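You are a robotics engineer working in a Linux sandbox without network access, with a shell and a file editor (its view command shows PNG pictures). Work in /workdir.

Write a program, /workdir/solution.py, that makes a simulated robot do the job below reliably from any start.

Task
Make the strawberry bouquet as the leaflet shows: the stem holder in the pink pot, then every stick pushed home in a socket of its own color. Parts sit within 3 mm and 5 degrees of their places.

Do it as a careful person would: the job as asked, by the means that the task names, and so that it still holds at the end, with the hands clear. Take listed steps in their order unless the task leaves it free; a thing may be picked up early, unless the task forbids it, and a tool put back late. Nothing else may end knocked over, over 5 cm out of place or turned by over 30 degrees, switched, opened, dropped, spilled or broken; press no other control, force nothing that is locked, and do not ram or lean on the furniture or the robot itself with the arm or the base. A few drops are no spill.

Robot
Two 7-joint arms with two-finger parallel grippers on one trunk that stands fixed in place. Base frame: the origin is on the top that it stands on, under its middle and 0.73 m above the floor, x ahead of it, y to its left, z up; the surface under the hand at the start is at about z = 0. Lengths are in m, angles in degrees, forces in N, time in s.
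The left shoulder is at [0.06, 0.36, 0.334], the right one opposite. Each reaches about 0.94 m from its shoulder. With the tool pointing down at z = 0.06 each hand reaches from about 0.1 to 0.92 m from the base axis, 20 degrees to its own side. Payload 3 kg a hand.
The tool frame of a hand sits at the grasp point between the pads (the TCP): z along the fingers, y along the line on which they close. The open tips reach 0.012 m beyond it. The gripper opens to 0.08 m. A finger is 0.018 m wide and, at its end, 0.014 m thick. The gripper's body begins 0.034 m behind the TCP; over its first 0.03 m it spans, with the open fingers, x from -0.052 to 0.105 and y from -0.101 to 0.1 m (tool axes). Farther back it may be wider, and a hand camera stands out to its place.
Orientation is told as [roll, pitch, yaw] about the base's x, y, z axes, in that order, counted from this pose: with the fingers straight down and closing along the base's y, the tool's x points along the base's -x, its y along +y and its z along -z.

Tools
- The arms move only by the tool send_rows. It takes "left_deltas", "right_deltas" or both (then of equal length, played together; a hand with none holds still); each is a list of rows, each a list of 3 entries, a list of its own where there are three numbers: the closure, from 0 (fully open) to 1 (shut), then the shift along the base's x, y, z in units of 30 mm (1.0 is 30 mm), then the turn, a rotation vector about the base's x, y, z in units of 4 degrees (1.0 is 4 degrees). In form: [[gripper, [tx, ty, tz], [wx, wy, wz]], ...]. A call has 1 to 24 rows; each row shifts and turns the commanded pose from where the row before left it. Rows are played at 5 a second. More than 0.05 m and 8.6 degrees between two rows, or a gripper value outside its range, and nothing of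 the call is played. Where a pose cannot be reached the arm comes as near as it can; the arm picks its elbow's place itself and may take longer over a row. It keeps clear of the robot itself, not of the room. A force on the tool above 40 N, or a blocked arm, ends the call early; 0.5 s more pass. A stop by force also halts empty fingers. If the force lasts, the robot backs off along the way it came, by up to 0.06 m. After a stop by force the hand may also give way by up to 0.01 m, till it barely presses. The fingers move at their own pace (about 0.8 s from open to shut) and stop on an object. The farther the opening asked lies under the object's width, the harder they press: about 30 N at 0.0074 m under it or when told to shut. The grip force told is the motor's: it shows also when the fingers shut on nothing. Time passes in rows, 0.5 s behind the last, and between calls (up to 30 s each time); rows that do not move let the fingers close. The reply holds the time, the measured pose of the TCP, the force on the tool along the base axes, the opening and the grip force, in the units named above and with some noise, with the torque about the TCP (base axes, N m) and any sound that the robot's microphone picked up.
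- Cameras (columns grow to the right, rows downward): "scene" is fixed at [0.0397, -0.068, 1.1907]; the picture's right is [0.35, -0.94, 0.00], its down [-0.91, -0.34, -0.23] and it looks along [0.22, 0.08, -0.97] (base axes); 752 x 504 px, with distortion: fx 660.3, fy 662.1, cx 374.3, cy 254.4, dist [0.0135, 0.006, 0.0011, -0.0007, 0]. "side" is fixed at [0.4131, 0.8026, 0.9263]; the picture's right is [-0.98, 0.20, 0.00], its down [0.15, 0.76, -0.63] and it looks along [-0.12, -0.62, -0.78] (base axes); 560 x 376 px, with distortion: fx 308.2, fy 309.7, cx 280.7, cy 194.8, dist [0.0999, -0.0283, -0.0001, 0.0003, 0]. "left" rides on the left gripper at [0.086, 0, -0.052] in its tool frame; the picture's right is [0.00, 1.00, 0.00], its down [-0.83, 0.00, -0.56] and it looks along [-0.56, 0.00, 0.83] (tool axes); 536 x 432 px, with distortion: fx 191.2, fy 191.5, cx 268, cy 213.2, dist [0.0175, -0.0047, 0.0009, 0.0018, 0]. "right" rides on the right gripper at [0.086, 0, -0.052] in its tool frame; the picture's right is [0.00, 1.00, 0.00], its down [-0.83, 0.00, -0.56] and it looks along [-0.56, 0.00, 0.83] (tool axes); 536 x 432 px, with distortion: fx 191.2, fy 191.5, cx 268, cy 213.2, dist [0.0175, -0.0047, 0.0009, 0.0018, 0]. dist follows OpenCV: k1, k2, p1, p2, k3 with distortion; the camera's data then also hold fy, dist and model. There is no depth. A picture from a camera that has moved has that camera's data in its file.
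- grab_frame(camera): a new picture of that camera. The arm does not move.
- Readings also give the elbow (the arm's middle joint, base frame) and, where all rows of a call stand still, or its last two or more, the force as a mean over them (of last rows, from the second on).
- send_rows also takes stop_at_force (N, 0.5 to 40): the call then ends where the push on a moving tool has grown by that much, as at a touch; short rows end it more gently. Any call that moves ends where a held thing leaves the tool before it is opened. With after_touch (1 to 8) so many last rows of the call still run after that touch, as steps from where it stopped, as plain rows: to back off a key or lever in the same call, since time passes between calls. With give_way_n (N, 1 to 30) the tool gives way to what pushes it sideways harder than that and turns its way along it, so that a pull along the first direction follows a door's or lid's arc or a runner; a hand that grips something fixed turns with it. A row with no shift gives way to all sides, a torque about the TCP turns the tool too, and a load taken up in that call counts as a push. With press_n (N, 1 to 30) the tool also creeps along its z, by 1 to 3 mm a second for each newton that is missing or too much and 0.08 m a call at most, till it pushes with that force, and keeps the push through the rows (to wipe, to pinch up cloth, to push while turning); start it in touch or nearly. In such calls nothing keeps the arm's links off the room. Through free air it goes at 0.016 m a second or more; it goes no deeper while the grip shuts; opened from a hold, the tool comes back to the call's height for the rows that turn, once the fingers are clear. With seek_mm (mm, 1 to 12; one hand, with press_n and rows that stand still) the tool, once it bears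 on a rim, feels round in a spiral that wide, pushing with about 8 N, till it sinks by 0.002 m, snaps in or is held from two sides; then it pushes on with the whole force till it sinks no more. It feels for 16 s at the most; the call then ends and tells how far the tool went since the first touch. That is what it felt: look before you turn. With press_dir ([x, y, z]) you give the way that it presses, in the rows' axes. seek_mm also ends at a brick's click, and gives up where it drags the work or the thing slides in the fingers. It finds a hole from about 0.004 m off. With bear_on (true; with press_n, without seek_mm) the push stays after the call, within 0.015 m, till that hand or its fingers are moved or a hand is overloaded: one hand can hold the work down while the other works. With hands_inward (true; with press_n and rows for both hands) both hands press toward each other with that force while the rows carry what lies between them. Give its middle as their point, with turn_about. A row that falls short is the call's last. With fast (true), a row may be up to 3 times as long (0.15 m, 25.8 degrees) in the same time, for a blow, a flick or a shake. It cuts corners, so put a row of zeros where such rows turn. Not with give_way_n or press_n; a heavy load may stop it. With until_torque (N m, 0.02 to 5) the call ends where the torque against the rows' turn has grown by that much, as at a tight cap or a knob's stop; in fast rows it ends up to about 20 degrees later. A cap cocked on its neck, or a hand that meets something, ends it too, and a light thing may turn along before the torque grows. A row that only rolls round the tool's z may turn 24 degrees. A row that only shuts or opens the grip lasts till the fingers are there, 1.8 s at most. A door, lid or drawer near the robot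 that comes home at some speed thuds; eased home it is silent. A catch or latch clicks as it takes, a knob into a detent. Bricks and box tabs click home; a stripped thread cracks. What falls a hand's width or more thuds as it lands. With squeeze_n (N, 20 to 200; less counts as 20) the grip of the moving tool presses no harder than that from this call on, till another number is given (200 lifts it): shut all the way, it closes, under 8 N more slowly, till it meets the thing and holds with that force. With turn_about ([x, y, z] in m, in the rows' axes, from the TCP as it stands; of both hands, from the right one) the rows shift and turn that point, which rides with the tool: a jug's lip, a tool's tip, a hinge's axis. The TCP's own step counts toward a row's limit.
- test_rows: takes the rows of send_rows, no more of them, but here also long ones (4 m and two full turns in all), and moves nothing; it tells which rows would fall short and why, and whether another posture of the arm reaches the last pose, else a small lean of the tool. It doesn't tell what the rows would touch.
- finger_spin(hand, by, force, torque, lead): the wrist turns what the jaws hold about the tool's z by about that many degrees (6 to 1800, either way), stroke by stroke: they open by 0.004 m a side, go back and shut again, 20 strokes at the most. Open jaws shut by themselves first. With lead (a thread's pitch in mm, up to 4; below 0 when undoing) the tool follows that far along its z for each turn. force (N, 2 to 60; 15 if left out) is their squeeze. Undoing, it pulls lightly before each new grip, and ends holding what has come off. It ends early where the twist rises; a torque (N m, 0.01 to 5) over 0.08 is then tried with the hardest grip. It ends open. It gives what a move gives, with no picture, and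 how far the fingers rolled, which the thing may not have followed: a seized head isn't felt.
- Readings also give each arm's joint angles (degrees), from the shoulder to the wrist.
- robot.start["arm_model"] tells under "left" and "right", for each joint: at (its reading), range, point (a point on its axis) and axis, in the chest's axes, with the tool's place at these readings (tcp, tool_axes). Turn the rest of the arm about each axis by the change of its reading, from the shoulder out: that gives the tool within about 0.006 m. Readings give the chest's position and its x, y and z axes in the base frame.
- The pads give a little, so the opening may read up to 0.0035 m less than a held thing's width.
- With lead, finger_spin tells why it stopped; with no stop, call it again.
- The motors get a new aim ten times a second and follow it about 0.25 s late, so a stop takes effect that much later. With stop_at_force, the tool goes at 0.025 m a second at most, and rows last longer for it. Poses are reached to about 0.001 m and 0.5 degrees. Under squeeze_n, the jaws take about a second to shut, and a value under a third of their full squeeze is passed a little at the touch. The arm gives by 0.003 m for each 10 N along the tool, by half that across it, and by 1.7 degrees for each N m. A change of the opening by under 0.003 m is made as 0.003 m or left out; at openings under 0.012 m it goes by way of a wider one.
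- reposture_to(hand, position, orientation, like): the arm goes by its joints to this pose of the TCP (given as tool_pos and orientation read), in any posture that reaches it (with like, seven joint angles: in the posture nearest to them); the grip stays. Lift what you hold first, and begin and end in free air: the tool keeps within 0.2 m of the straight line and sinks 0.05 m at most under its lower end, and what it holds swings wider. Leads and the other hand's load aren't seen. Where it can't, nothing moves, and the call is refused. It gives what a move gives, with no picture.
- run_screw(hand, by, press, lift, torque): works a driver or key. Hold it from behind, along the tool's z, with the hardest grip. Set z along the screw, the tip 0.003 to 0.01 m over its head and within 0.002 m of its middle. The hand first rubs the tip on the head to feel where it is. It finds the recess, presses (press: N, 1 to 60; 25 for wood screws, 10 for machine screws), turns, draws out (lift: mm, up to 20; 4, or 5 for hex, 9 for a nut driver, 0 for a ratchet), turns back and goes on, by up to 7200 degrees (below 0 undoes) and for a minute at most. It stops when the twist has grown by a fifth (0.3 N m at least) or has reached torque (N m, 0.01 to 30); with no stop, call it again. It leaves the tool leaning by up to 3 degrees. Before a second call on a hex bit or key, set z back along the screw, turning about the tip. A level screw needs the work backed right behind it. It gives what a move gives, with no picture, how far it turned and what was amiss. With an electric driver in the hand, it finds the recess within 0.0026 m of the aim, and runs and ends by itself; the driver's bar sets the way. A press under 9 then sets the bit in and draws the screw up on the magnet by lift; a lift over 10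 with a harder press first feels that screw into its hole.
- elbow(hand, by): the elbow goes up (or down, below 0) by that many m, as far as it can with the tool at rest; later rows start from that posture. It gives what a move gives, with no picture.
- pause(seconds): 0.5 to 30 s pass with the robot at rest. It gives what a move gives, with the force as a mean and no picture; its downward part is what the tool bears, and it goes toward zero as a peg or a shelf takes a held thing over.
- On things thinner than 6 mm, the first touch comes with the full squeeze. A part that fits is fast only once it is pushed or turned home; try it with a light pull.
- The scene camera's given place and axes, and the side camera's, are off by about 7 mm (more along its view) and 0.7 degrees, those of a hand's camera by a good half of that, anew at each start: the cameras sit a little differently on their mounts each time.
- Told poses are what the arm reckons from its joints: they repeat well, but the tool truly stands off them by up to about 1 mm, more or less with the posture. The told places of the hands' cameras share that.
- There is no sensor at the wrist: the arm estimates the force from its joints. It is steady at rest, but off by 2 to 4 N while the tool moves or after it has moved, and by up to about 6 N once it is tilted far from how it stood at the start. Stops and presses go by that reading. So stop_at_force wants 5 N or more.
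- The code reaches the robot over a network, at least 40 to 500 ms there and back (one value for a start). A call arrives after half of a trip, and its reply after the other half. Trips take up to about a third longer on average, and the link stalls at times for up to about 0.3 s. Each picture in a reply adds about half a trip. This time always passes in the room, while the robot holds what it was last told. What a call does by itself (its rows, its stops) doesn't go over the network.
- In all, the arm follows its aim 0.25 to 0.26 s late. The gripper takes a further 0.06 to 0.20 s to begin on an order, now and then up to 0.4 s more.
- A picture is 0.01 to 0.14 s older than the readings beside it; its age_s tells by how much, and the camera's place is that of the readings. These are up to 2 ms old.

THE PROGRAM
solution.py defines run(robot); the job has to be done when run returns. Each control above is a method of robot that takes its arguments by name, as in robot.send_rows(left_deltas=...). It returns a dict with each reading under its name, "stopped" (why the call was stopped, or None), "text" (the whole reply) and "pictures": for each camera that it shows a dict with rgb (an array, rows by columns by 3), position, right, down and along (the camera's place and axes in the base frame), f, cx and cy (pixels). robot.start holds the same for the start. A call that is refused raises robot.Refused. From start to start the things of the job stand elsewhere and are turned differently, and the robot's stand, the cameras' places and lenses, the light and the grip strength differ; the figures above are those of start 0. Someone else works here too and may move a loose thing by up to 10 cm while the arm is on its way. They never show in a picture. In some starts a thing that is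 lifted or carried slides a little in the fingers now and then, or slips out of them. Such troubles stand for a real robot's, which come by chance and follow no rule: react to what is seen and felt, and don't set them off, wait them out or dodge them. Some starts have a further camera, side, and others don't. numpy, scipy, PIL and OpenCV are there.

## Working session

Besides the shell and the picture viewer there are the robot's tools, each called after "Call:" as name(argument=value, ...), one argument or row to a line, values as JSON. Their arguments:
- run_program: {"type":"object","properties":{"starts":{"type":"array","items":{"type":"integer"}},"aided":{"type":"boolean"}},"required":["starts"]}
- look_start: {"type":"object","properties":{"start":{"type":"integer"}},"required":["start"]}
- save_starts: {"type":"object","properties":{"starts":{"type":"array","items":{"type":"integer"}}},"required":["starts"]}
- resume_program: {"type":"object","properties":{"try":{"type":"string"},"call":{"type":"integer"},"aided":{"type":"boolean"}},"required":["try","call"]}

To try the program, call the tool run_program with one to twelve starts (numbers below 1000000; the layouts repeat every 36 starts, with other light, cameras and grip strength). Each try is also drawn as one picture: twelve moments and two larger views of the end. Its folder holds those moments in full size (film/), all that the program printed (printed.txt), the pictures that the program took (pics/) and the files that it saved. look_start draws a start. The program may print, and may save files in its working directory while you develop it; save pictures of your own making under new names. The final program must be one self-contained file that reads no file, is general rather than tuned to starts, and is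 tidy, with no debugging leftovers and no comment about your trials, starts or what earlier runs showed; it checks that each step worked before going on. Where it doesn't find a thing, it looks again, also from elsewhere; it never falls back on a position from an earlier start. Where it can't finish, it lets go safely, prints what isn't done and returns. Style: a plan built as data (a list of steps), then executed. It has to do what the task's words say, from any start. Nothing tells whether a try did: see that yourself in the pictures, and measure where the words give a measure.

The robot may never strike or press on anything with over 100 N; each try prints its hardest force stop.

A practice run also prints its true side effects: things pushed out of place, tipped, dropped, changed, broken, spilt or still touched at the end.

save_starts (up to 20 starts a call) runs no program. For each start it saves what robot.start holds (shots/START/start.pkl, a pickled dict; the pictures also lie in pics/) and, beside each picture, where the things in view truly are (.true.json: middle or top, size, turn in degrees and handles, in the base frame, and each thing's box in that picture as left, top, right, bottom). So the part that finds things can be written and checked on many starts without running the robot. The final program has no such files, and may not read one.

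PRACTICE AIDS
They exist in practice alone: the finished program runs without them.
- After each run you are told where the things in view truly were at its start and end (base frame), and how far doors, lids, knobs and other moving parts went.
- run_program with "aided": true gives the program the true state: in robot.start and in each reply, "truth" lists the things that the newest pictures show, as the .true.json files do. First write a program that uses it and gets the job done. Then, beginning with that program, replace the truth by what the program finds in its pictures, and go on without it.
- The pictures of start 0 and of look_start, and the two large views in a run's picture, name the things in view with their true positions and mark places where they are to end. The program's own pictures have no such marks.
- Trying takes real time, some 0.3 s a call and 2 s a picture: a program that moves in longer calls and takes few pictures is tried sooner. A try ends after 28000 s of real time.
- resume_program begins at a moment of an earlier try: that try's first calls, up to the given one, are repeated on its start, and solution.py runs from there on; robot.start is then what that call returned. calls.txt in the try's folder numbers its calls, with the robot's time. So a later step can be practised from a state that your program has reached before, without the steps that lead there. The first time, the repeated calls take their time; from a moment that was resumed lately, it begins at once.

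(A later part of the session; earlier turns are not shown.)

Call:
run_program(
  starts=[6323,8272,7231,4113,7719,495,7109,4641,4297,4044],
)

```text
start 6323: the program ran to its end; ended at 1408 s after 708 calls; force stops 0; side effects: posy pink4 is still touched; picture: runs/051_start6323/film.png
truly, at the start (base frame, m): pink pot middle [0.311, -0.148, 0.038], turned -179.0 degrees; stem holder middle [0.44, 0.002, 0.028], turned -91.0 degrees; gold strawberry skewer middle [0.329, -0.39, 0.077], turned 121.0 degrees; white strawberry skewer middle [0.27, -0.33, 0.077], turned 175.0 degrees; white strawberry skewer middle [0.27, -0.391, 0.077], turned 18.0 degrees; white strawberry skewer middle [0.272, -0.451, 0.077], turned -60.0 degrees; white strawberry skewer middle [0.32, -0.264, 0.022], turned -51.0 degrees; pink strawberry skewer middle [0.211, 0.411, 0.023], turned 90.0 degrees; pink strawberry skewer middle [0.272, 0.171, 0.063], turned -98.0 degrees; pink strawberry skewer middle [0.27, 0.112, 0.063], turned 142.0 degrees; pink strawberry skewer middle [0.246, 0.056, 0.053], turned 120.0 degrees; pink strawberry skewer middle [0.446, 0.255, 0.02], turned 27.0 degrees; pink strawberry skewer middle [0.398, 0.107, 0.023], turned -8.0 degrees; pink strawberry skewer middle [0.252, -0.029, 0.026], turned 30.0 degrees; pink strawberry skewer middle [0.318, 0.041, 0.053], turned 148.0 degrees; chocolate heart pick middle [0.202, -0.277, 0.006], turned -168.0 degrees
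truly, at the end (base frame, m): pink pot middle [0.349, -0.125, 0.038], turned -180.0 degrees; stem holder middle [0.348, -0.125, 0.078], turned 90.0 degrees; gold strawberry skewer middle [0.346, -0.124, 0.15], turned 76.0 degrees; white strawberry skewer middle [0.378, -0.096, 0.124], turned 137.0 degrees; white strawberry skewer middle [0.319, -0.154, 0.124], turned -85.0 degrees; white strawberry skewer middle [0.319, -0.095, 0.124], turned 111.0 degrees; white strawberry skewer middle [0.377, -0.154, 0.124], turned -13.0 degrees; pink strawberry skewer middle [0.211, 0.411, 0.023], turned 90.0 degrees; pink strawberry skewer middle [0.413, -0.152, 0.106], turned 170.0 degrees; pink strawberry skewer middle [0.284, -0.097, 0.106], turned -94.0 degrees; pink strawberry skewer middle [0.321, -0.189, 0.106], turned -20.0 degrees; pink strawberry skewer middle [0.371, -0.124, 0.369], turned 169.0 degrees; pink strawberry skewer middle [0.322, -0.06, 0.106], turned 156.0 degrees; pink strawberry skewer middle [0.252, -0.029, 0.026], turned 30.0 degrees; pink strawberry skewer middle [0.283, -0.151, 0.106], turned -82.0 degrees; chocolate heart pick middle [0.349, -0.066, 0.129], turned 179.0 degrees
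he right hand has no clear way.
Another way is needed: the right hand has no clear way.
Another way is needed: the right hand has no clear way.
Another way is needed: the right hand has no clear way.
Another way is needed: the right hand has no clear way.
Another way is needed: the right hand has no clear way.
Another way is needed: the right hand has no clear way.
Another way is needed: the right hand has no clear way.
Another way is needed: the right hand has no clear way.
Another way is needed: the right hand has no clear way.
Another way is needed: the right hand has no clear way.
Setback: the right hand has no clear way.
Setback: the right hand has no clear way.
Setback: the right hand has no clear way.
Setback: the right hand has no clear way.
Setback: the right hand has no clear way.
Setback: the right hand has no clear way.
Setback: the right hand has no clear way.
Setback: the right hand has no clear way.
Setback: the right hand has no clear way.
Setback: the right hand has no clear way.
Setback: the right hand has no clear way.
Setback: the right hand has no clear way.
Setback: the right hand has no clear way.
Setback: the right hand has no clear way.
Setback: the right hand has no clear way.
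Setback: the right hand has no clear way.
Setback: the right hand has no clear way.
Setback: the right hand has no clear way.
Setback: the right hand has no clear way.
Setback: the right hand has no clear way.
Setback: the right hand has no clear way.
Setback: the right hand has no clear way.
Setback: the right hand has no clear way.
Setback: the right hand has no clear way.
Setback: the right hand has no clear way.
Setback: the right hand has no clear way.
Setback: the right hand has no clear way.
Setback: the right hand has no clear way.
Setback: the right hand has no clear way.
Setback: the right hand has no clear way.
Setback: the right hand has no clear way.
Setback: the right hand has no clear way.
Setback: the right hand has no clear way.
Setback: the right hand has no clear way.
Setback: the right hand has no clear way.
Setback: the right hand has no clear way.
Setback: the right hand has no clear way.
Setback: the right hand has no clear way.
Setback: the right hand has no clear way.
Setback: the right hand has no clear way.
Setback: the right hand has no clear way.
Setback: the right hand has no clear way.
Setback: the right hand has no clear way.
Not done: the last look over the bouquet.
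Not done: 3 of the sockets for a pink strawberry are empty.

start 8272: the program ran to its end; ended at 1709 s after 1025 calls; force stops 0; side effects: none; picture: runs/051_start8272/film.png
truly, at the start (base frame, m): pink pot middle [0.272, -0.133, 0.038], turned -144.0 degrees; stem holder middle [0.443, -0.033, 0.028], turned 169.0 degrees; gold strawberry skewer middle [0.212, -0.383, 0.02], turned 172.0 degrees; white strawberry skewer middle [0.27, -0.33, 0.077], turned 175.0 degrees; white strawberry skewer middle [0.27, -0.391, 0.077], turned 18.0 degrees; white strawberry skewer middle [0.272, -0.451, 0.077], turned -60.0 degrees; white strawberry skewer middle [0.306, -0.246, 0.022], turned -64.0 degrees; pink strawberry skewer middle [0.144, 0.197, 0.026], turned 144.0 degrees; pink strawberry skewer middle [0.272, 0.172, 0.063], turned -100.0 degrees; pink strawberry skewer middle [0.301, 0.1, 0.059], turned -170.0 degrees; pink strawberry skewer middle [0.27, 0.049, 0.063], turned -6.0 degrees; pink strawberry skewer middle [0.523, 0.465, 0.012], turned -17.0 degrees; pink strawberry skewer middle [0.33, 0.169, 0.063], turned -129.0 degrees; pink strawberry skewer middle [0.332, 0.111, 0.063], turned -83.0 degrees; pink strawberry skewer middle [0.318, 0.002, 0.023], turned 91.0 degrees; chocolate heart pick middle [0.214, -0.271, 0.006], turned 152.0 degrees
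truly, at the end (base frame, m): pink pot middle [0.304, -0.101, 0.038], turned -144.0 degrees; stem holder middle [0.303, -0.101, 0.078], turned -137.0 degrees; gold strawberry skewer middle [0.306, -0.102, 0.15], turned -117.0 degrees; white strawberry skewer middle [0.302, -0.142, 0.124], turned 60.0 degrees; white strawberry skewer middle [0.345, -0.103, 0.124], turned 2.0 degrees; white strawberry skewer middle [0.305, -0.059, 0.124], turned 19.0 degrees; white strawberry skewer middle [0.262, -0.099, 0.124], turned -27.0 degrees; pink strawberry skewer middle [0.369, -0.077, 0.106], turned 146.0 degrees; pink strawberry skewer middle [0.279, -0.035, 0.106], turned -64.0 degrees; pink strawberry skewer middle [0.367, -0.13, 0.106], turned 17.0 degrees; pink strawberry skewer middle [0.327, -0.166, 0.106], turned -119.0 degrees; pink strawberry skewer middle [0.333, -0.038, 0.106], turned 24.0 degrees; pink strawberry skewer middle [0.274, -0.165, 0.106], turned 98.0 degrees; pink strawberry skewer middle [0.238, -0.125, 0.106], turned 97.0 degrees; pink strawberry skewer middle [0.239, -0.071, 0.106], turned -45.0 degrees; chocolate heart pick middle [0.343, -0.144, 0.129], turned -136.0 degrees
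Setback: a thing is not where it was seen.
Another way is needed: the stick has slid in the fingers.
Another way is needed: the stick has slid in the fingers.
Another way is needed: the stick has slid in the fingers.
Another way is needed: the stick has slid in the fingers.
Another way is needed: the stick has slid in the fingers.
Setback: the right hand was held up (the arm took another posture).
Another way is needed: the stick has slid in the fingers.
Another way is needed: the stick has slid in the fingers.
Another way is needed: the stick has slid in the fingers.
Another way is needed: the stick has slid in the fingers.
Another way is needed: the stick has slid in the fingers.
Another way is needed: the stick has turned in the fingers.
Another way is needed: the stick has turned in the fingers.

start 7231: the program ran to its end; ended at 1425 s after 857 calls; force stops 0; side effects: none; picture: runs/051_start7231/film.png
truly, at the start (base frame, m): pink pot middle [0.331, 0.06, 0.038], turned -90.0 degrees; stem holder middle [0.439, 0.201, 0.028], turned -91.0 degrees; gold strawberry skewer middle [0.364, -0.058, 0.02], turned -91.0 degrees; white strawberry skewer middle [0.27, -0.13, 0.077], turned 175.0 degrees; white strawberry skewer middle [0.204, -0.158, 0.022], turned 38.0 degrees; white strawberry skewer middle [0.272, -0.251, 0.077], turned -60.0 degrees; white strawberry skewer middle [0.245, -0.058, 0.024], turned -142.0 degrees; pink strawberry skewer middle [0.27, 0.429, 0.063], turned -114.0 degrees; pink strawberry skewer middle [0.272, 0.371, 0.063], turned -98.0 degrees; pink strawberry skewer middle [0.272, 0.309, 0.063], turned 147.0 degrees; pink strawberry skewer middle [0.271, 0.249, 0.063], turned -6.0 degrees; pink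 strawberry skewer middle [0.485, 0.611, 0.023], turned -25.0 degrees; pink strawberry skewer middle [0.33, 0.369, 0.063], turned -129.0 degrees; pink strawberry skewer middle [0.231, 0.164, 0.023], turned -80.0 degrees; pink strawberry skewer middle [0.33, 0.249, 0.063], turned -115.0 degrees; chocolate heart pick middle [0.33, -0.248, 0.084], turned 92.0 degrees
truly, at the end (base frame, m): pink pot middle [0.331, 0.06, 0.038], turned -90.0 degrees; stem holder middle [0.331, 0.059, 0.078], turned -177.0 degrees; gold strawberry skewer middle [0.329, 0.057, 0.15], turned -180.0 degrees; white strawberry skewer middle [0.303, 0.028, 0.124], turned 120.0 degrees; white strawberry skewer middle [0.358, 0.09, 0.124], turned -100.0 degrees; white strawberry skewer middle [0.361, 0.032, 0.124], turned 98.0 degrees; white strawberry skewer middle [0.3, 0.087, 0.124], turned -78.0 degrees; pink strawberry skewer middle [0.353, 0.126, 0.106], turned -109.0 degrees; pink strawberry skewer middle [0.308, -0.007, 0.106], turned 148.0 degrees; pink strawberry skewer middle [0.397, 0.037, 0.106], turned 166.0 degrees; pink strawberry skewer middle [0.3, 0.123, 0.106], turned -134.0 degrees; pink strawberry skewer middle [0.265, 0.082, 0.106], turned 174.0 degrees; pink strawberry skewer middle [0.268, 0.028, 0.106], turned 81.0 degrees; pink strawberry skewer middle [0.393, 0.09, 0.106], turned -110.0 degrees; pink strawberry skewer middle [0.362, -0.003, 0.106], turned 178.0 degrees; chocolate heart pick middle [0.39, 0.063, 0.129], turned 94.0 degrees
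Another way is needed: the stick has slid in the fingers.
Another way is needed: the stick has turned in the fingers.
Another way is needed: the stick has turned in the fingers.
Another way is needed: the right hand has no clear way.
Another way is needed: the right hand has no clear way.
Another way is needed: the stick has slid in the fingers.
Another way is needed: the stick has slid in the fingers.
Setback: the stick is not seen standing in its socket.
Another way is needed: the stick has slid in the fingers.
Another way is needed: the stick has slid in the fingers.
Another way is needed: the stick cannot be made out between the hands.
Another way is needed: the stick has turned in the fingers.
Another way is needed: the stick has turned in the fingers.
Another way is needed: the stick has turned in the fingers.
Another way is needed: the stick does not find its socket.
Another way is needed: the stick does not find its socket.
Another way is needed: the stick has slid in the fingers.
Another way is needed: the stick does not find its socket.

start 4113: the program ran to its end; ended at 1524 s after 744 calls; force stops 0; side effects: none; picture: runs/051_start4113/film.png
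truly, at the start (base frame, m): pink pot middle [0.252, 0.106, 0.038], turned -153.0 degrees; stem holder middle [0.445, 0.188, 0.028], turned -101.0 degrees; gold strawberry skewer middle [0.33, 0.051, 0.015], turned -14.0 degrees; white strawberry skewer middle [0.184, -0.055, 0.022], turned -51.0 degrees; white strawberry skewer middle [0.188, -0.161, 0.022], turned 12.0 degrees; white strawberry skewer middle [0.408, -0.086, 0.027], turned 91.0 degrees; white strawberry skewer middle [0.33, -0.129, 0.077], turned 124.0 degrees; pink strawberry skewer middle [0.272, 0.431, 0.063], turned -114.0 degrees; pink strawberry skewer middle [0.272, 0.371, 0.063], turned -98.0 degrees; pink strawberry skewer middle [0.272, 0.309, 0.063], turned 148.0 degrees; pink strawberry skewer middle [0.272, 0.249, 0.063], turned -6.0 degrees; pink strawberry skewer middle [0.33, 0.476, 0.023], turned -91.0 degrees; pink strawberry skewer middle [0.383, 0.335, 0.023], turned 161.0 degrees; pink strawberry skewer middle [0.33, 0.311, 0.063], turned -84.0 degrees; pink strawberry skewer middle [0.332, 0.251, 0.063], turned -115.0 degrees; chocolate heart pick middle [0.331, -0.251, 0.084], turned 92.0 degrees
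truly, at the end (base frame, m): pink pot middle [0.273, 0.068, 0.038], turned -153.0 degrees; stem holder middle [0.272, 0.067, 0.078], turned -134.0 degrees; gold strawberry skewer middle [0.275, 0.066, 0.15], turned -115.0 degrees; white strawberry skewer middle [0.272, 0.109, 0.124], turned 140.0 degrees; white strawberry skewer middle [0.231, 0.067, 0.124], turned -156.0 degrees; white strawberry skewer middle [0.314, 0.068, 0.124], turned -111.0 degrees; white strawberry skewer middle [0.272, 0.026, 0.124], turned -85.0 degrees; pink strawberry skewer middle [0.246, 0.002, 0.106], turned 110.0 degrees; pink strawberry skewer middle [0.336, 0.095, 0.106], turned -73.0 degrees; pink strawberry skewer middle [0.208, 0.04, 0.106], turned -141.0 degrees; pink strawberry skewer middle [0.207, 0.094, 0.106], turned -79.0 degrees; pink strawberry skewer middle [0.337, 0.041, 0.106], turned 83.0 degrees; pink strawberry skewer middle [0.299, 0.003, 0.106], turned 4.0 degrees; pink strawberry skewer middle [0.298, 0.132, 0.106], turned -5.0 degrees; pink strawberry skewer middle [0.245, 0.132, 0.106], turned -153.0 degrees; chocolate heart pick middle [0.231, 0.025, 0.129], turned 135.0 degrees
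Setback: a thing is not where it was seen.
Another way is needed: the stick has slid in the fingers.
Another way is needed: the stick has slid in the fingers.
Another way is needed: the stick has slid in the fingers.

start 7719: the program ran to its end; ended at 1496 s after 867 calls; force stops 0; side effects: none; picture: runs/051_start7719/film.png
truly, at the start (base frame, m): pink pot middle [0.331, -0.04, 0.038], turned -90.0 degrees; stem holder middle [0.455, 0.108, 0.028], turned -90.0 degrees; gold strawberry skewer middle [0.199, -0.254, 0.02], turned 165.0 degrees; white strawberry skewer middle [0.234, -0.16, 0.022], turned 136.0 degrees; white strawberry skewer middle [0.275, -0.298, 0.077], turned 20.0 degrees; white strawberry skewer middle [0.28, -0.358, 0.077], turned -59.0 degrees; white strawberry skewer middle [0.486, 0.005, 0.025], turned 29.0 degrees; pink strawberry skewer middle [0.266, 0.341, 0.063], turned -109.0 degrees; pink strawberry skewer middle [0.274, 0.283, 0.063], turned -92.0 degrees; pink strawberry skewer middle [0.229, 0.031, 0.023], turned 5.0 degrees; pink strawberry skewer middle [0.283, 0.161, 0.063], turned 0.0 degrees; pink strawberry skewer middle [0.326, 0.348, 0.063], turned 136.0 degrees; pink strawberry skewer middle [0.485, 0.59, 0.02], turned -3.0 degrees; pink strawberry skewer middle [0.337, 0.229, 0.063], turned -79.0 degrees; pink strawberry skewer middle [0.332, 0.08, 0.023], turned -106.0 degrees; chocolate heart pick middle [0.338, -0.353, 0.084], turned 94.0 degrees
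truly, at the end (base frame, m): pink pot middle [0.331, -0.04, 0.038], turned -90.0 degrees; stem holder middle [0.331, -0.039, 0.078], turned 171.0 degrees; gold strawberry skewer middle [0.33, -0.036, 0.15], turned 53.0 degrees; white strawberry skewer middle [0.306, -0.006, 0.124], turned 121.0 degrees; white strawberry skewer middle [0.355, -0.072, 0.124], turned -95.0 degrees; white strawberry skewer middle [0.298, -0.063, 0.124], turned -76.0 degrees; white strawberry skewer middle [0.364, -0.014, 0.124], turned 111.0 degrees; pink strawberry skewer middle [0.314, 0.029, 0.106], turned 0.0 degrees; pink strawberry skewer middle [0.367, 0.021, 0.106], turned 51.0 degrees; pink strawberry skewer middle [0.294, -0.099, 0.106], turned -51.0 degrees; pink strawberry skewer middle [0.399, -0.022, 0.106], turned -35.0 degrees; pink strawberry skewer middle [0.263, -0.056, 0.106], turned -34.0 degrees; pink strawberry skewer middle [0.391, -0.075, 0.106], turned -11.0 degrees; pink strawberry skewer middle [0.271, -0.003, 0.106], turned 71.0 degrees; pink strawberry skewer middle [0.348, -0.107, 0.106], turned 90.0 degrees; chocolate heart pick middle [0.322, -0.097, 0.129], turned -8.0 degrees
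Another way is needed: the stick has turned in the fingers.
Another way is needed: the stick has turned in the fingers.
Another way is needed: the stick cannot be made out between the hands.
Another way is needed: the stick has turned in the fingers.
Another way is needed: the stick has slid in the fingers.
Another way is needed: the stick has turned in the fingers.
Setback: the right hand was held up (the arm took another posture).
Another way is needed: the stick has turned in the fingers.
Another way is needed: the stick cannot be made out between the hands.
Another way is needed: the stick has turned in the fingers.
Another way is needed: the stick has slid in the fingers.
Another way is needed: the stick has slid in the fingers.
Another way is needed: the stick has slid in the fingers.
Another way is needed: the stick has slid in the fingers.
Another way is needed: the stick has turned in the fingers.
Another way is needed: the stick has turned in the fingers.
Another way is needed: the stick has slid in the fingers.
Another way is needed: the stick has slid in the fingers.

start 495: the program ran to its end; ended at 1610 s after 939 calls; force stops 0; side effects: none; picture: runs/051_start495/film.png
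truly, at the start (base frame, m): pink pot middle [0.331, 0.06, 0.038], turned -90.0 degrees; stem holder middle [0.441, 0.224, 0.028], turned -83.0 degrees; gold strawberry skewer middle [0.215, -0.122, 0.022], turned -153.0 degrees; white strawberry skewer middle [0.336, -0.058, 0.022], turned -34.0 degrees; white strawberry skewer middle [0.218, 0.012, 0.023], turned -117.0 degrees; white strawberry skewer middle [0.141, -0.178, 0.022], turned -124.0 degrees; white strawberry skewer middle [0.33, -0.129, 0.077], turned 124.0 degrees; pink strawberry skewer middle [0.317, 0.489, 0.015], turned -58.0 degrees; pink strawberry skewer middle [0.272, 0.371, 0.063], turned -98.0 degrees; pink strawberry skewer middle [0.27, 0.311, 0.063], turned 148.0 degrees; pink strawberry skewer middle [0.27, 0.249, 0.063], turned -6.0 degrees; pink strawberry skewer middle [0.624, 0.562, 0.02], turned 114.0 degrees; pink strawberry skewer middle [0.33, 0.369, 0.063], turned -129.0 degrees; pink strawberry skewer middle [0.217, 0.19, 0.023], turned 23.0 degrees; pink strawberry skewer middle [0.423, 0.588, 0.02], turned -174.0 degrees; chocolate heart pick middle [0.331, -0.251, 0.084], turned 92.0 degrees
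truly, at the end (base frame, m): pink pot middle [0.331, 0.06, 0.038], turned -90.0 degrees; stem holder middle [0.331, 0.06, 0.078], turned 172.0 degrees; gold strawberry skewer middle [0.333, 0.06, 0.15], turned 149.0 degrees; white strawberry skewer middle [0.356, 0.027, 0.124], turned -2.0 degrees; white strawberry skewer middle [0.364, 0.085, 0.124], turned 41.0 degrees; white strawberry skewer middle [0.306, 0.093, 0.124], turned 80.0 degrees; white strawberry skewer middle [0.298, 0.035, 0.124], turned -156.0 degrees; pink strawberry skewer middle [0.366, 0.121, 0.106], turned -151.0 degrees; pink strawberry skewer middle [0.391, 0.025, 0.106], turned -121.0 degrees; pink strawberry skewer middle [0.398, 0.078, 0.106], turned -89.0 degrees; pink strawberry skewer middle [0.313, 0.128, 0.106], turned -144.0 degrees; pink strawberry skewer middle [0.348, -0.007, 0.106], turned -79.0 degrees; pink strawberry skewer middle [0.27, 0.095, 0.106], turned 12.0 degrees; pink strawberry skewer middle [0.295, 0.0, 0.106], turned -69.0 degrees; pink strawberry skewer middle [0.263, 0.043, 0.106], turned -161.0 degrees; chocolate heart pick middle [0.323, 0.002, 0.129], turned -8.0 degrees
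Another way is needed: the stick has turned in the fingers.
Another way is needed: the stick has turned in the fingers.
Another way is needed: the stick has slid in the fingers.
Another way is needed: the stick has slid in the fingers.
Another way is needed: the stick has slid in the fingers.
Another way is needed: the stick has slid in the fingers.
Another way is needed: the stick has slid in the fingers.
Another way is needed: the stick has slid in the fingers.
Another way is needed: the stick has slid in the fingers.
Another way is needed: the stick has slid in the fingers.
Another way is needed: the stick has turned in the fingers.
Another way is needed: the stick does not find its socket.
Another way is needed: the stick has slid in the fingers.
Another way is needed: the stick has slid in the fingers.
Another way is needed: the stick has slid in the fingers.
Another way is needed: the stick finds no bottom.
Another way is needed: the stick is not where it was between the hands.
Another way is needed: the stick has slid in the fingers.
Another way is needed: the stick has slid in the fingers.
Another way is needed: the right hand was held up (refused: it found no way there; nothing moved).
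Another way is needed: the stick has turned in the fingers.
Another way is needed: the stick has turned in the fingers.
Another way is needed: the stick has turned in the fingers.
Another way is needed: the stick cannot be made out between the hands.
Another way is needed: the stick has slid in the fingers.
Another way is needed: the stick has slid in the fingers.

start 7109: the program ran to its end; ended at 1126 s after 622 calls; force stops 0; side effects: none; picture: runs/051_start7109/film.png
truly, at the start (base frame, m): pink pot middle [0.266, -0.022, 0.038], turned 136.0 degrees; stem holder middle [0.44, 0.102, 0.028], turned -83.0 degrees; gold strawberry skewer middle [0.325, -0.292, 0.077], turned 120.0 degrees; white strawberry skewer middle [0.346, -0.143, 0.022], turned -52.0 degrees; white strawberry skewer middle [0.407, -0.156, 0.027], turned -49.0 degrees; white strawberry skewer middle [0.268, -0.351, 0.077], turned -61.0 degrees; white strawberry skewer middle [0.329, -0.233, 0.077], turned 123.0 degrees; pink strawberry skewer middle [0.27, 0.33, 0.063], turned -114.0 degrees; pink strawberry skewer middle [0.272, 0.271, 0.063], turned -98.0 degrees; pink strawberry skewer middle [0.272, 0.209, 0.063], turned 148.0 degrees; pink strawberry skewer middle [0.271, 0.149, 0.063], turned -6.0 degrees; pink strawberry skewer middle [0.33, 0.331, 0.063], turned 131.0 degrees; pink strawberry skewer middle [0.33, 0.269, 0.063], turned -129.0 degrees; pink strawberry skewer middle [0.33, 0.211, 0.063], turned -84.0 degrees; pink strawberry skewer middle [0.33, 0.15, 0.063], turned -115.0 degrees; chocolate heart pick middle [0.326, -0.35, 0.084], turned 92.0 degrees
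truly, at the end (base frame, m): pink pot middle [0.266, -0.022, 0.038], turned 136.0 degrees; stem holder middle [0.266, -0.022, 0.078], turned -174.0 degrees; gold strawberry skewer middle [0.267, -0.019, 0.15], turned 75.0 degrees; white strawberry skewer middle [0.292, 0.011, 0.124], turned -110.0 degrees; white strawberry skewer middle [0.234, 0.005, 0.124], turned -126.0 degrees; white strawberry skewer middle [0.298, -0.048, 0.124], turned 72.0 degrees; white strawberry skewer middle [0.24, -0.054, 0.124], turned 86.0 degrees; pink strawberry skewer middle [0.205, -0.055, 0.106], turned 99.0 degrees; pink strawberry skewer middle [0.233, 0.04, 0.106], turned -113.0 degrees; pink strawberry skewer middle [0.328, 0.012, 0.106], turned 54.0 degrees; pink strawberry skewer middle [0.246, -0.089, 0.106], turned -10.0 degrees; pink strawberry skewer middle [0.199, -0.001, 0.106], turned -123.0 degrees; pink strawberry skewer middle [0.286, 0.046, 0.106], turned -165.0 degrees; pink strawberry skewer middle [0.334, -0.041, 0.106], turned 171.0 degrees; pink strawberry skewer middle [0.3, -0.083, 0.106], turned 174.0 degrees; chocolate heart pick middle [0.272, -0.08, 0.129], turned 7.0 degrees
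Another way is needed: the stick cannot be made out between the hands.

start 4641: the program ran to its end; ended at 1538 s after 867 calls; force stops 0; side effects: none; picture: runs/051_start4641/film.png
truly, at the start (base frame, m): pink pot middle [0.249, -0.032, 0.038], turned -111.0 degrees; stem holder middle [0.449, 0.11, 0.028], turned -90.0 degrees; gold strawberry skewer middle [0.496, 0.089, 0.017], turned -14.0 degrees; white strawberry skewer middle [0.368, -0.169, 0.022], turned 132.0 degrees; white strawberry skewer middle [0.27, -0.291, 0.077], turned 18.0 degrees; white strawberry skewer middle [0.272, -0.351, 0.077], turned -60.0 degrees; white strawberry skewer middle [0.33, -0.229, 0.077], turned 124.0 degrees; pink strawberry skewer middle [0.226, 0.37, 0.026], turned 101.0 degrees; pink strawberry skewer middle [0.272, 0.271, 0.063], turned -98.0 degrees; pink strawberry skewer middle [0.273, 0.21, 0.063], turned 153.0 degrees; pink strawberry skewer middle [0.326, 0.079, 0.023], turned -91.0 degrees; pink strawberry skewer middle [0.33, 0.331, 0.063], turned 131.0 degrees; pink strawberry skewer middle [0.406, 0.283, 0.023], turned -26.0 degrees; pink strawberry skewer middle [0.241, 0.174, 0.042], turned -108.0 degrees; pink strawberry skewer middle [0.194, 0.101, 0.023], turned -28.0 degrees; chocolate heart pick middle [0.266, -0.184, 0.006], turned -66.0 degrees
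truly, at the end (base frame, m): pink pot middle [0.249, -0.032, 0.038], turned -111.0 degrees; stem holder middle [0.248, -0.032, 0.078], turned 119.0 degrees; gold strawberry skewer middle [0.251, -0.032, 0.15], turned -126.0 degrees; white strawberry skewer middle [0.259, 0.008, 0.124], turned 95.0 degrees; white strawberry skewer middle [0.288, -0.043, 0.124], turned -42.0 degrees; white strawberry skewer middle [0.237, -0.072, 0.124], turned -152.0 degrees; white strawberry skewer middle [0.208, -0.021, 0.124], turned 86.0 degrees; pink strawberry skewer middle [0.318, -0.023, 0.106], turned 130.0 degrees; pink strawberry skewer middle [0.24, 0.038, 0.106], turned -50.0 degrees; pink strawberry skewer middle [0.292, 0.024, 0.106], turned 176.0 degrees; pink strawberry skewer middle [0.179, -0.04, 0.106], turned -98.0 degrees; pink strawberry skewer middle [0.193, 0.012, 0.106], turned -93.0 degrees; pink strawberry skewer middle [0.205, -0.087, 0.106], turned -53.0 degrees; pink strawberry skewer middle [0.303, -0.075, 0.106], turned 6.0 degrees; pink strawberry skewer middle [0.256, -0.101, 0.106], turned -37.0 degrees; chocolate heart pick middle [0.197, -0.061, 0.129], turned -58.0 degrees
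Setback: the right hand has lost its load.
Another way is needed: the stick has slid in the fingers.
Another way is needed: the stick has slid in the fingers.
Another way is needed: the stick has slid in the fingers.
Setback: the right hand met something on its way in.
Another way is needed: the stick has slid in the fingers.
Another way is needed: the right hand was held up (refused: out of reach).
Another way is needed: the left hand was held up (refused: out of reach).
Another way is needed: the stick has slid in the fingers.

start 4297: the program ran to its end; ended at 1018 s after 637 calls; force stops 0; side effects: none; picture: runs/051_start4297/film.png
truly, at the start (base frame, m): pink pot middle [0.331, -0.04, 0.038], turned -90.0 degrees; stem holder middle [0.449, 0.11, 0.028], turned -90.0 degrees; gold strawberry skewer middle [0.334, -0.297, 0.077], turned 119.0 degrees; white strawberry skewer middle [0.208, -0.195, 0.022], turned 32.0 degrees; white strawberry skewer middle [0.275, -0.295, 0.077], turned 16.0 degrees; white strawberry skewer middle [0.275, -0.355, 0.077], turned -63.0 degrees; white strawberry skewer middle [0.309, -0.188, 0.026], turned 173.0 degrees; pink strawberry skewer middle [0.27, 0.329, 0.063], turned -114.0 degrees; pink strawberry skewer middle [0.27, 0.269, 0.063], turned -98.0 degrees; pink strawberry skewer middle [0.27, 0.21, 0.063], turned 148.0 degrees; pink strawberry skewer middle [0.22, 0.11, 0.023], turned -105.0 degrees; pink strawberry skewer middle [0.465, 0.386, 0.023], turned 92.0 degrees; pink strawberry skewer middle [0.351, 0.267, 0.064], turned 40.0 degrees; pink strawberry skewer middle [0.331, 0.209, 0.063], turned -84.0 degrees; pink strawberry skewer middle [0.354, 0.083, 0.021], turned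 145.0 degrees; chocolate heart pick middle [0.333, -0.354, 0.084], turned 90.0 degrees
truly, at the end (base frame, m): pink pot middle [0.331, -0.04, 0.038], turned -90.0 degrees; stem holder middle [0.331, -0.04, 0.078], turned 127.0 degrees; gold strawberry skewer middle [0.334, -0.039, 0.15], turned -15.0 degrees; white strawberry skewer middle [0.372, -0.046, 0.124], turned -149.0 degrees; white strawberry skewer middle [0.325, -0.081, 0.124], turned -178.0 degrees; white strawberry skewer middle [0.29, -0.034, 0.124], turned -126.0 degrees; white strawberry skewer middle [0.337, 0.001, 0.124], turned -64.0 degrees; pink strawberry skewer middle [0.281, 0.372, 0.063], turned -134.0 degrees; pink strawberry skewer middle [0.399, -0.023, 0.106], turned 45.0 degrees; pink strawberry skewer middle [0.271, -0.004, 0.106], turned 106.0 degrees; pink strawberry skewer middle [0.22, 0.11, 0.023], turned -105.0 degrees; pink strawberry skewer middle [0.465, 0.386, 0.023], turned 92.0 degrees; pink strawberry skewer middle [0.349, 0.297, 0.064], turned 29.0 degrees; pink strawberry skewer middle [0.295, -0.099, 0.106], turned -87.0 degrees; pink strawberry skewer middle [0.349, 0.08, 0.023], turned 132.0 degrees; chocolate heart pick middle [0.366, -0.087, 0.129], turned 38.0 degrees
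Another way is needed: the stick cannot be made out between the hands.
Setback: a thing is caught in its place.
Setback: a thing is caught in its place.
Setback: a thing is caught in its place.
Setback: a thing is caught in its place.
Not done: the last look over the bouquet.
Not done: 5 of the sockets for a pink strawberry are empty.

start 4044: the program ran to its end; ended at 1626 s after 765 calls; force stops 0; side effects: none; picture: runs/051_start4044/film.png
truly, at the start (base frame, m): pink pot middle [0.29, -0.031, 0.038], turned 89.0 degrees; stem holder middle [0.44, 0.162, 0.028], turned -95.0 degrees; gold strawberry skewer middle [0.353, -0.292, 0.077], turned 126.0 degrees; white strawberry skewer middle [0.262, -0.259, 0.056], turned -173.0 degrees; white strawberry skewer middle [0.275, -0.145, 0.022], turned -88.0 degrees; white strawberry skewer middle [0.302, -0.359, 0.077], turned -55.0 degrees; white strawberry skewer middle [0.493, 0.051, 0.021], turned 20.0 degrees; pink strawberry skewer middle [0.473, 0.584, 0.02], turned 156.0 degrees; pink strawberry skewer middle [0.272, 0.271, 0.063], turned -98.0 degrees; pink strawberry skewer middle [0.221, 0.146, 0.023], turned -169.0 degrees; pink strawberry skewer middle [0.243, 0.07, 0.023], turned -64.0 degrees; pink strawberry skewer middle [0.33, 0.331, 0.063], turned 131.0 degrees; pink strawberry skewer middle [0.33, 0.269, 0.063], turned -129.0 degrees; pink strawberry skewer middle [0.33, 0.211, 0.063], turned -84.0 degrees; pink strawberry skewer middle [0.398, 0.159, 0.043], turned -53.0 degrees; chocolate heart pick middle [0.36, -0.35, 0.084], turned 98.0 degrees
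truly, at the end (base frame, m): pink pot middle [0.29, -0.031, 0.038], turned 89.0 degrees; stem holder middle [0.291, -0.031, 0.078], turned 135.0 degrees; gold strawberry skewer middle [0.294, -0.03, 0.15], turned -31.0 degrees; white strawberry skewer middle [0.333, -0.031, 0.124], turned -139.0 degrees; white strawberry skewer middle [0.291, -0.072, 0.124], turned -169.0 degrees; white strawberry skewer middle [0.25, -0.03, 0.124], turned -17.0 degrees; white strawberry skewer middle [0.291, 0.011, 0.124], turned 1.0 degrees; pink strawberry skewer middle [0.356, -0.058, 0.106], turned -135.0 degrees; pink strawberry skewer middle [0.227, -0.003, 0.106], turned -107.0 degrees; pink strawberry skewer middle [0.317, -0.096, 0.106], turned 12.0 degrees; pink strawberry skewer middle [0.264, -0.095, 0.106], turned 71.0 degrees; pink strawberry skewer middle [0.318, 0.034, 0.106], turned -20.0 degrees; pink strawberry skewer middle [0.265, 0.034, 0.106], turned 85.0 degrees; pink strawberry skewer middle [0.226, -0.057, 0.106], turned 158.0 degrees; pink strawberry skewer middle [0.356, -0.005, 0.106], turned 58.0 degrees; chocolate heart pick middle [0.333, 0.011, 0.129], turned 137.0 degrees
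Another way is needed: the stick has slid in the fingers.
Another way is needed: the stick has slid in the fingers.
```

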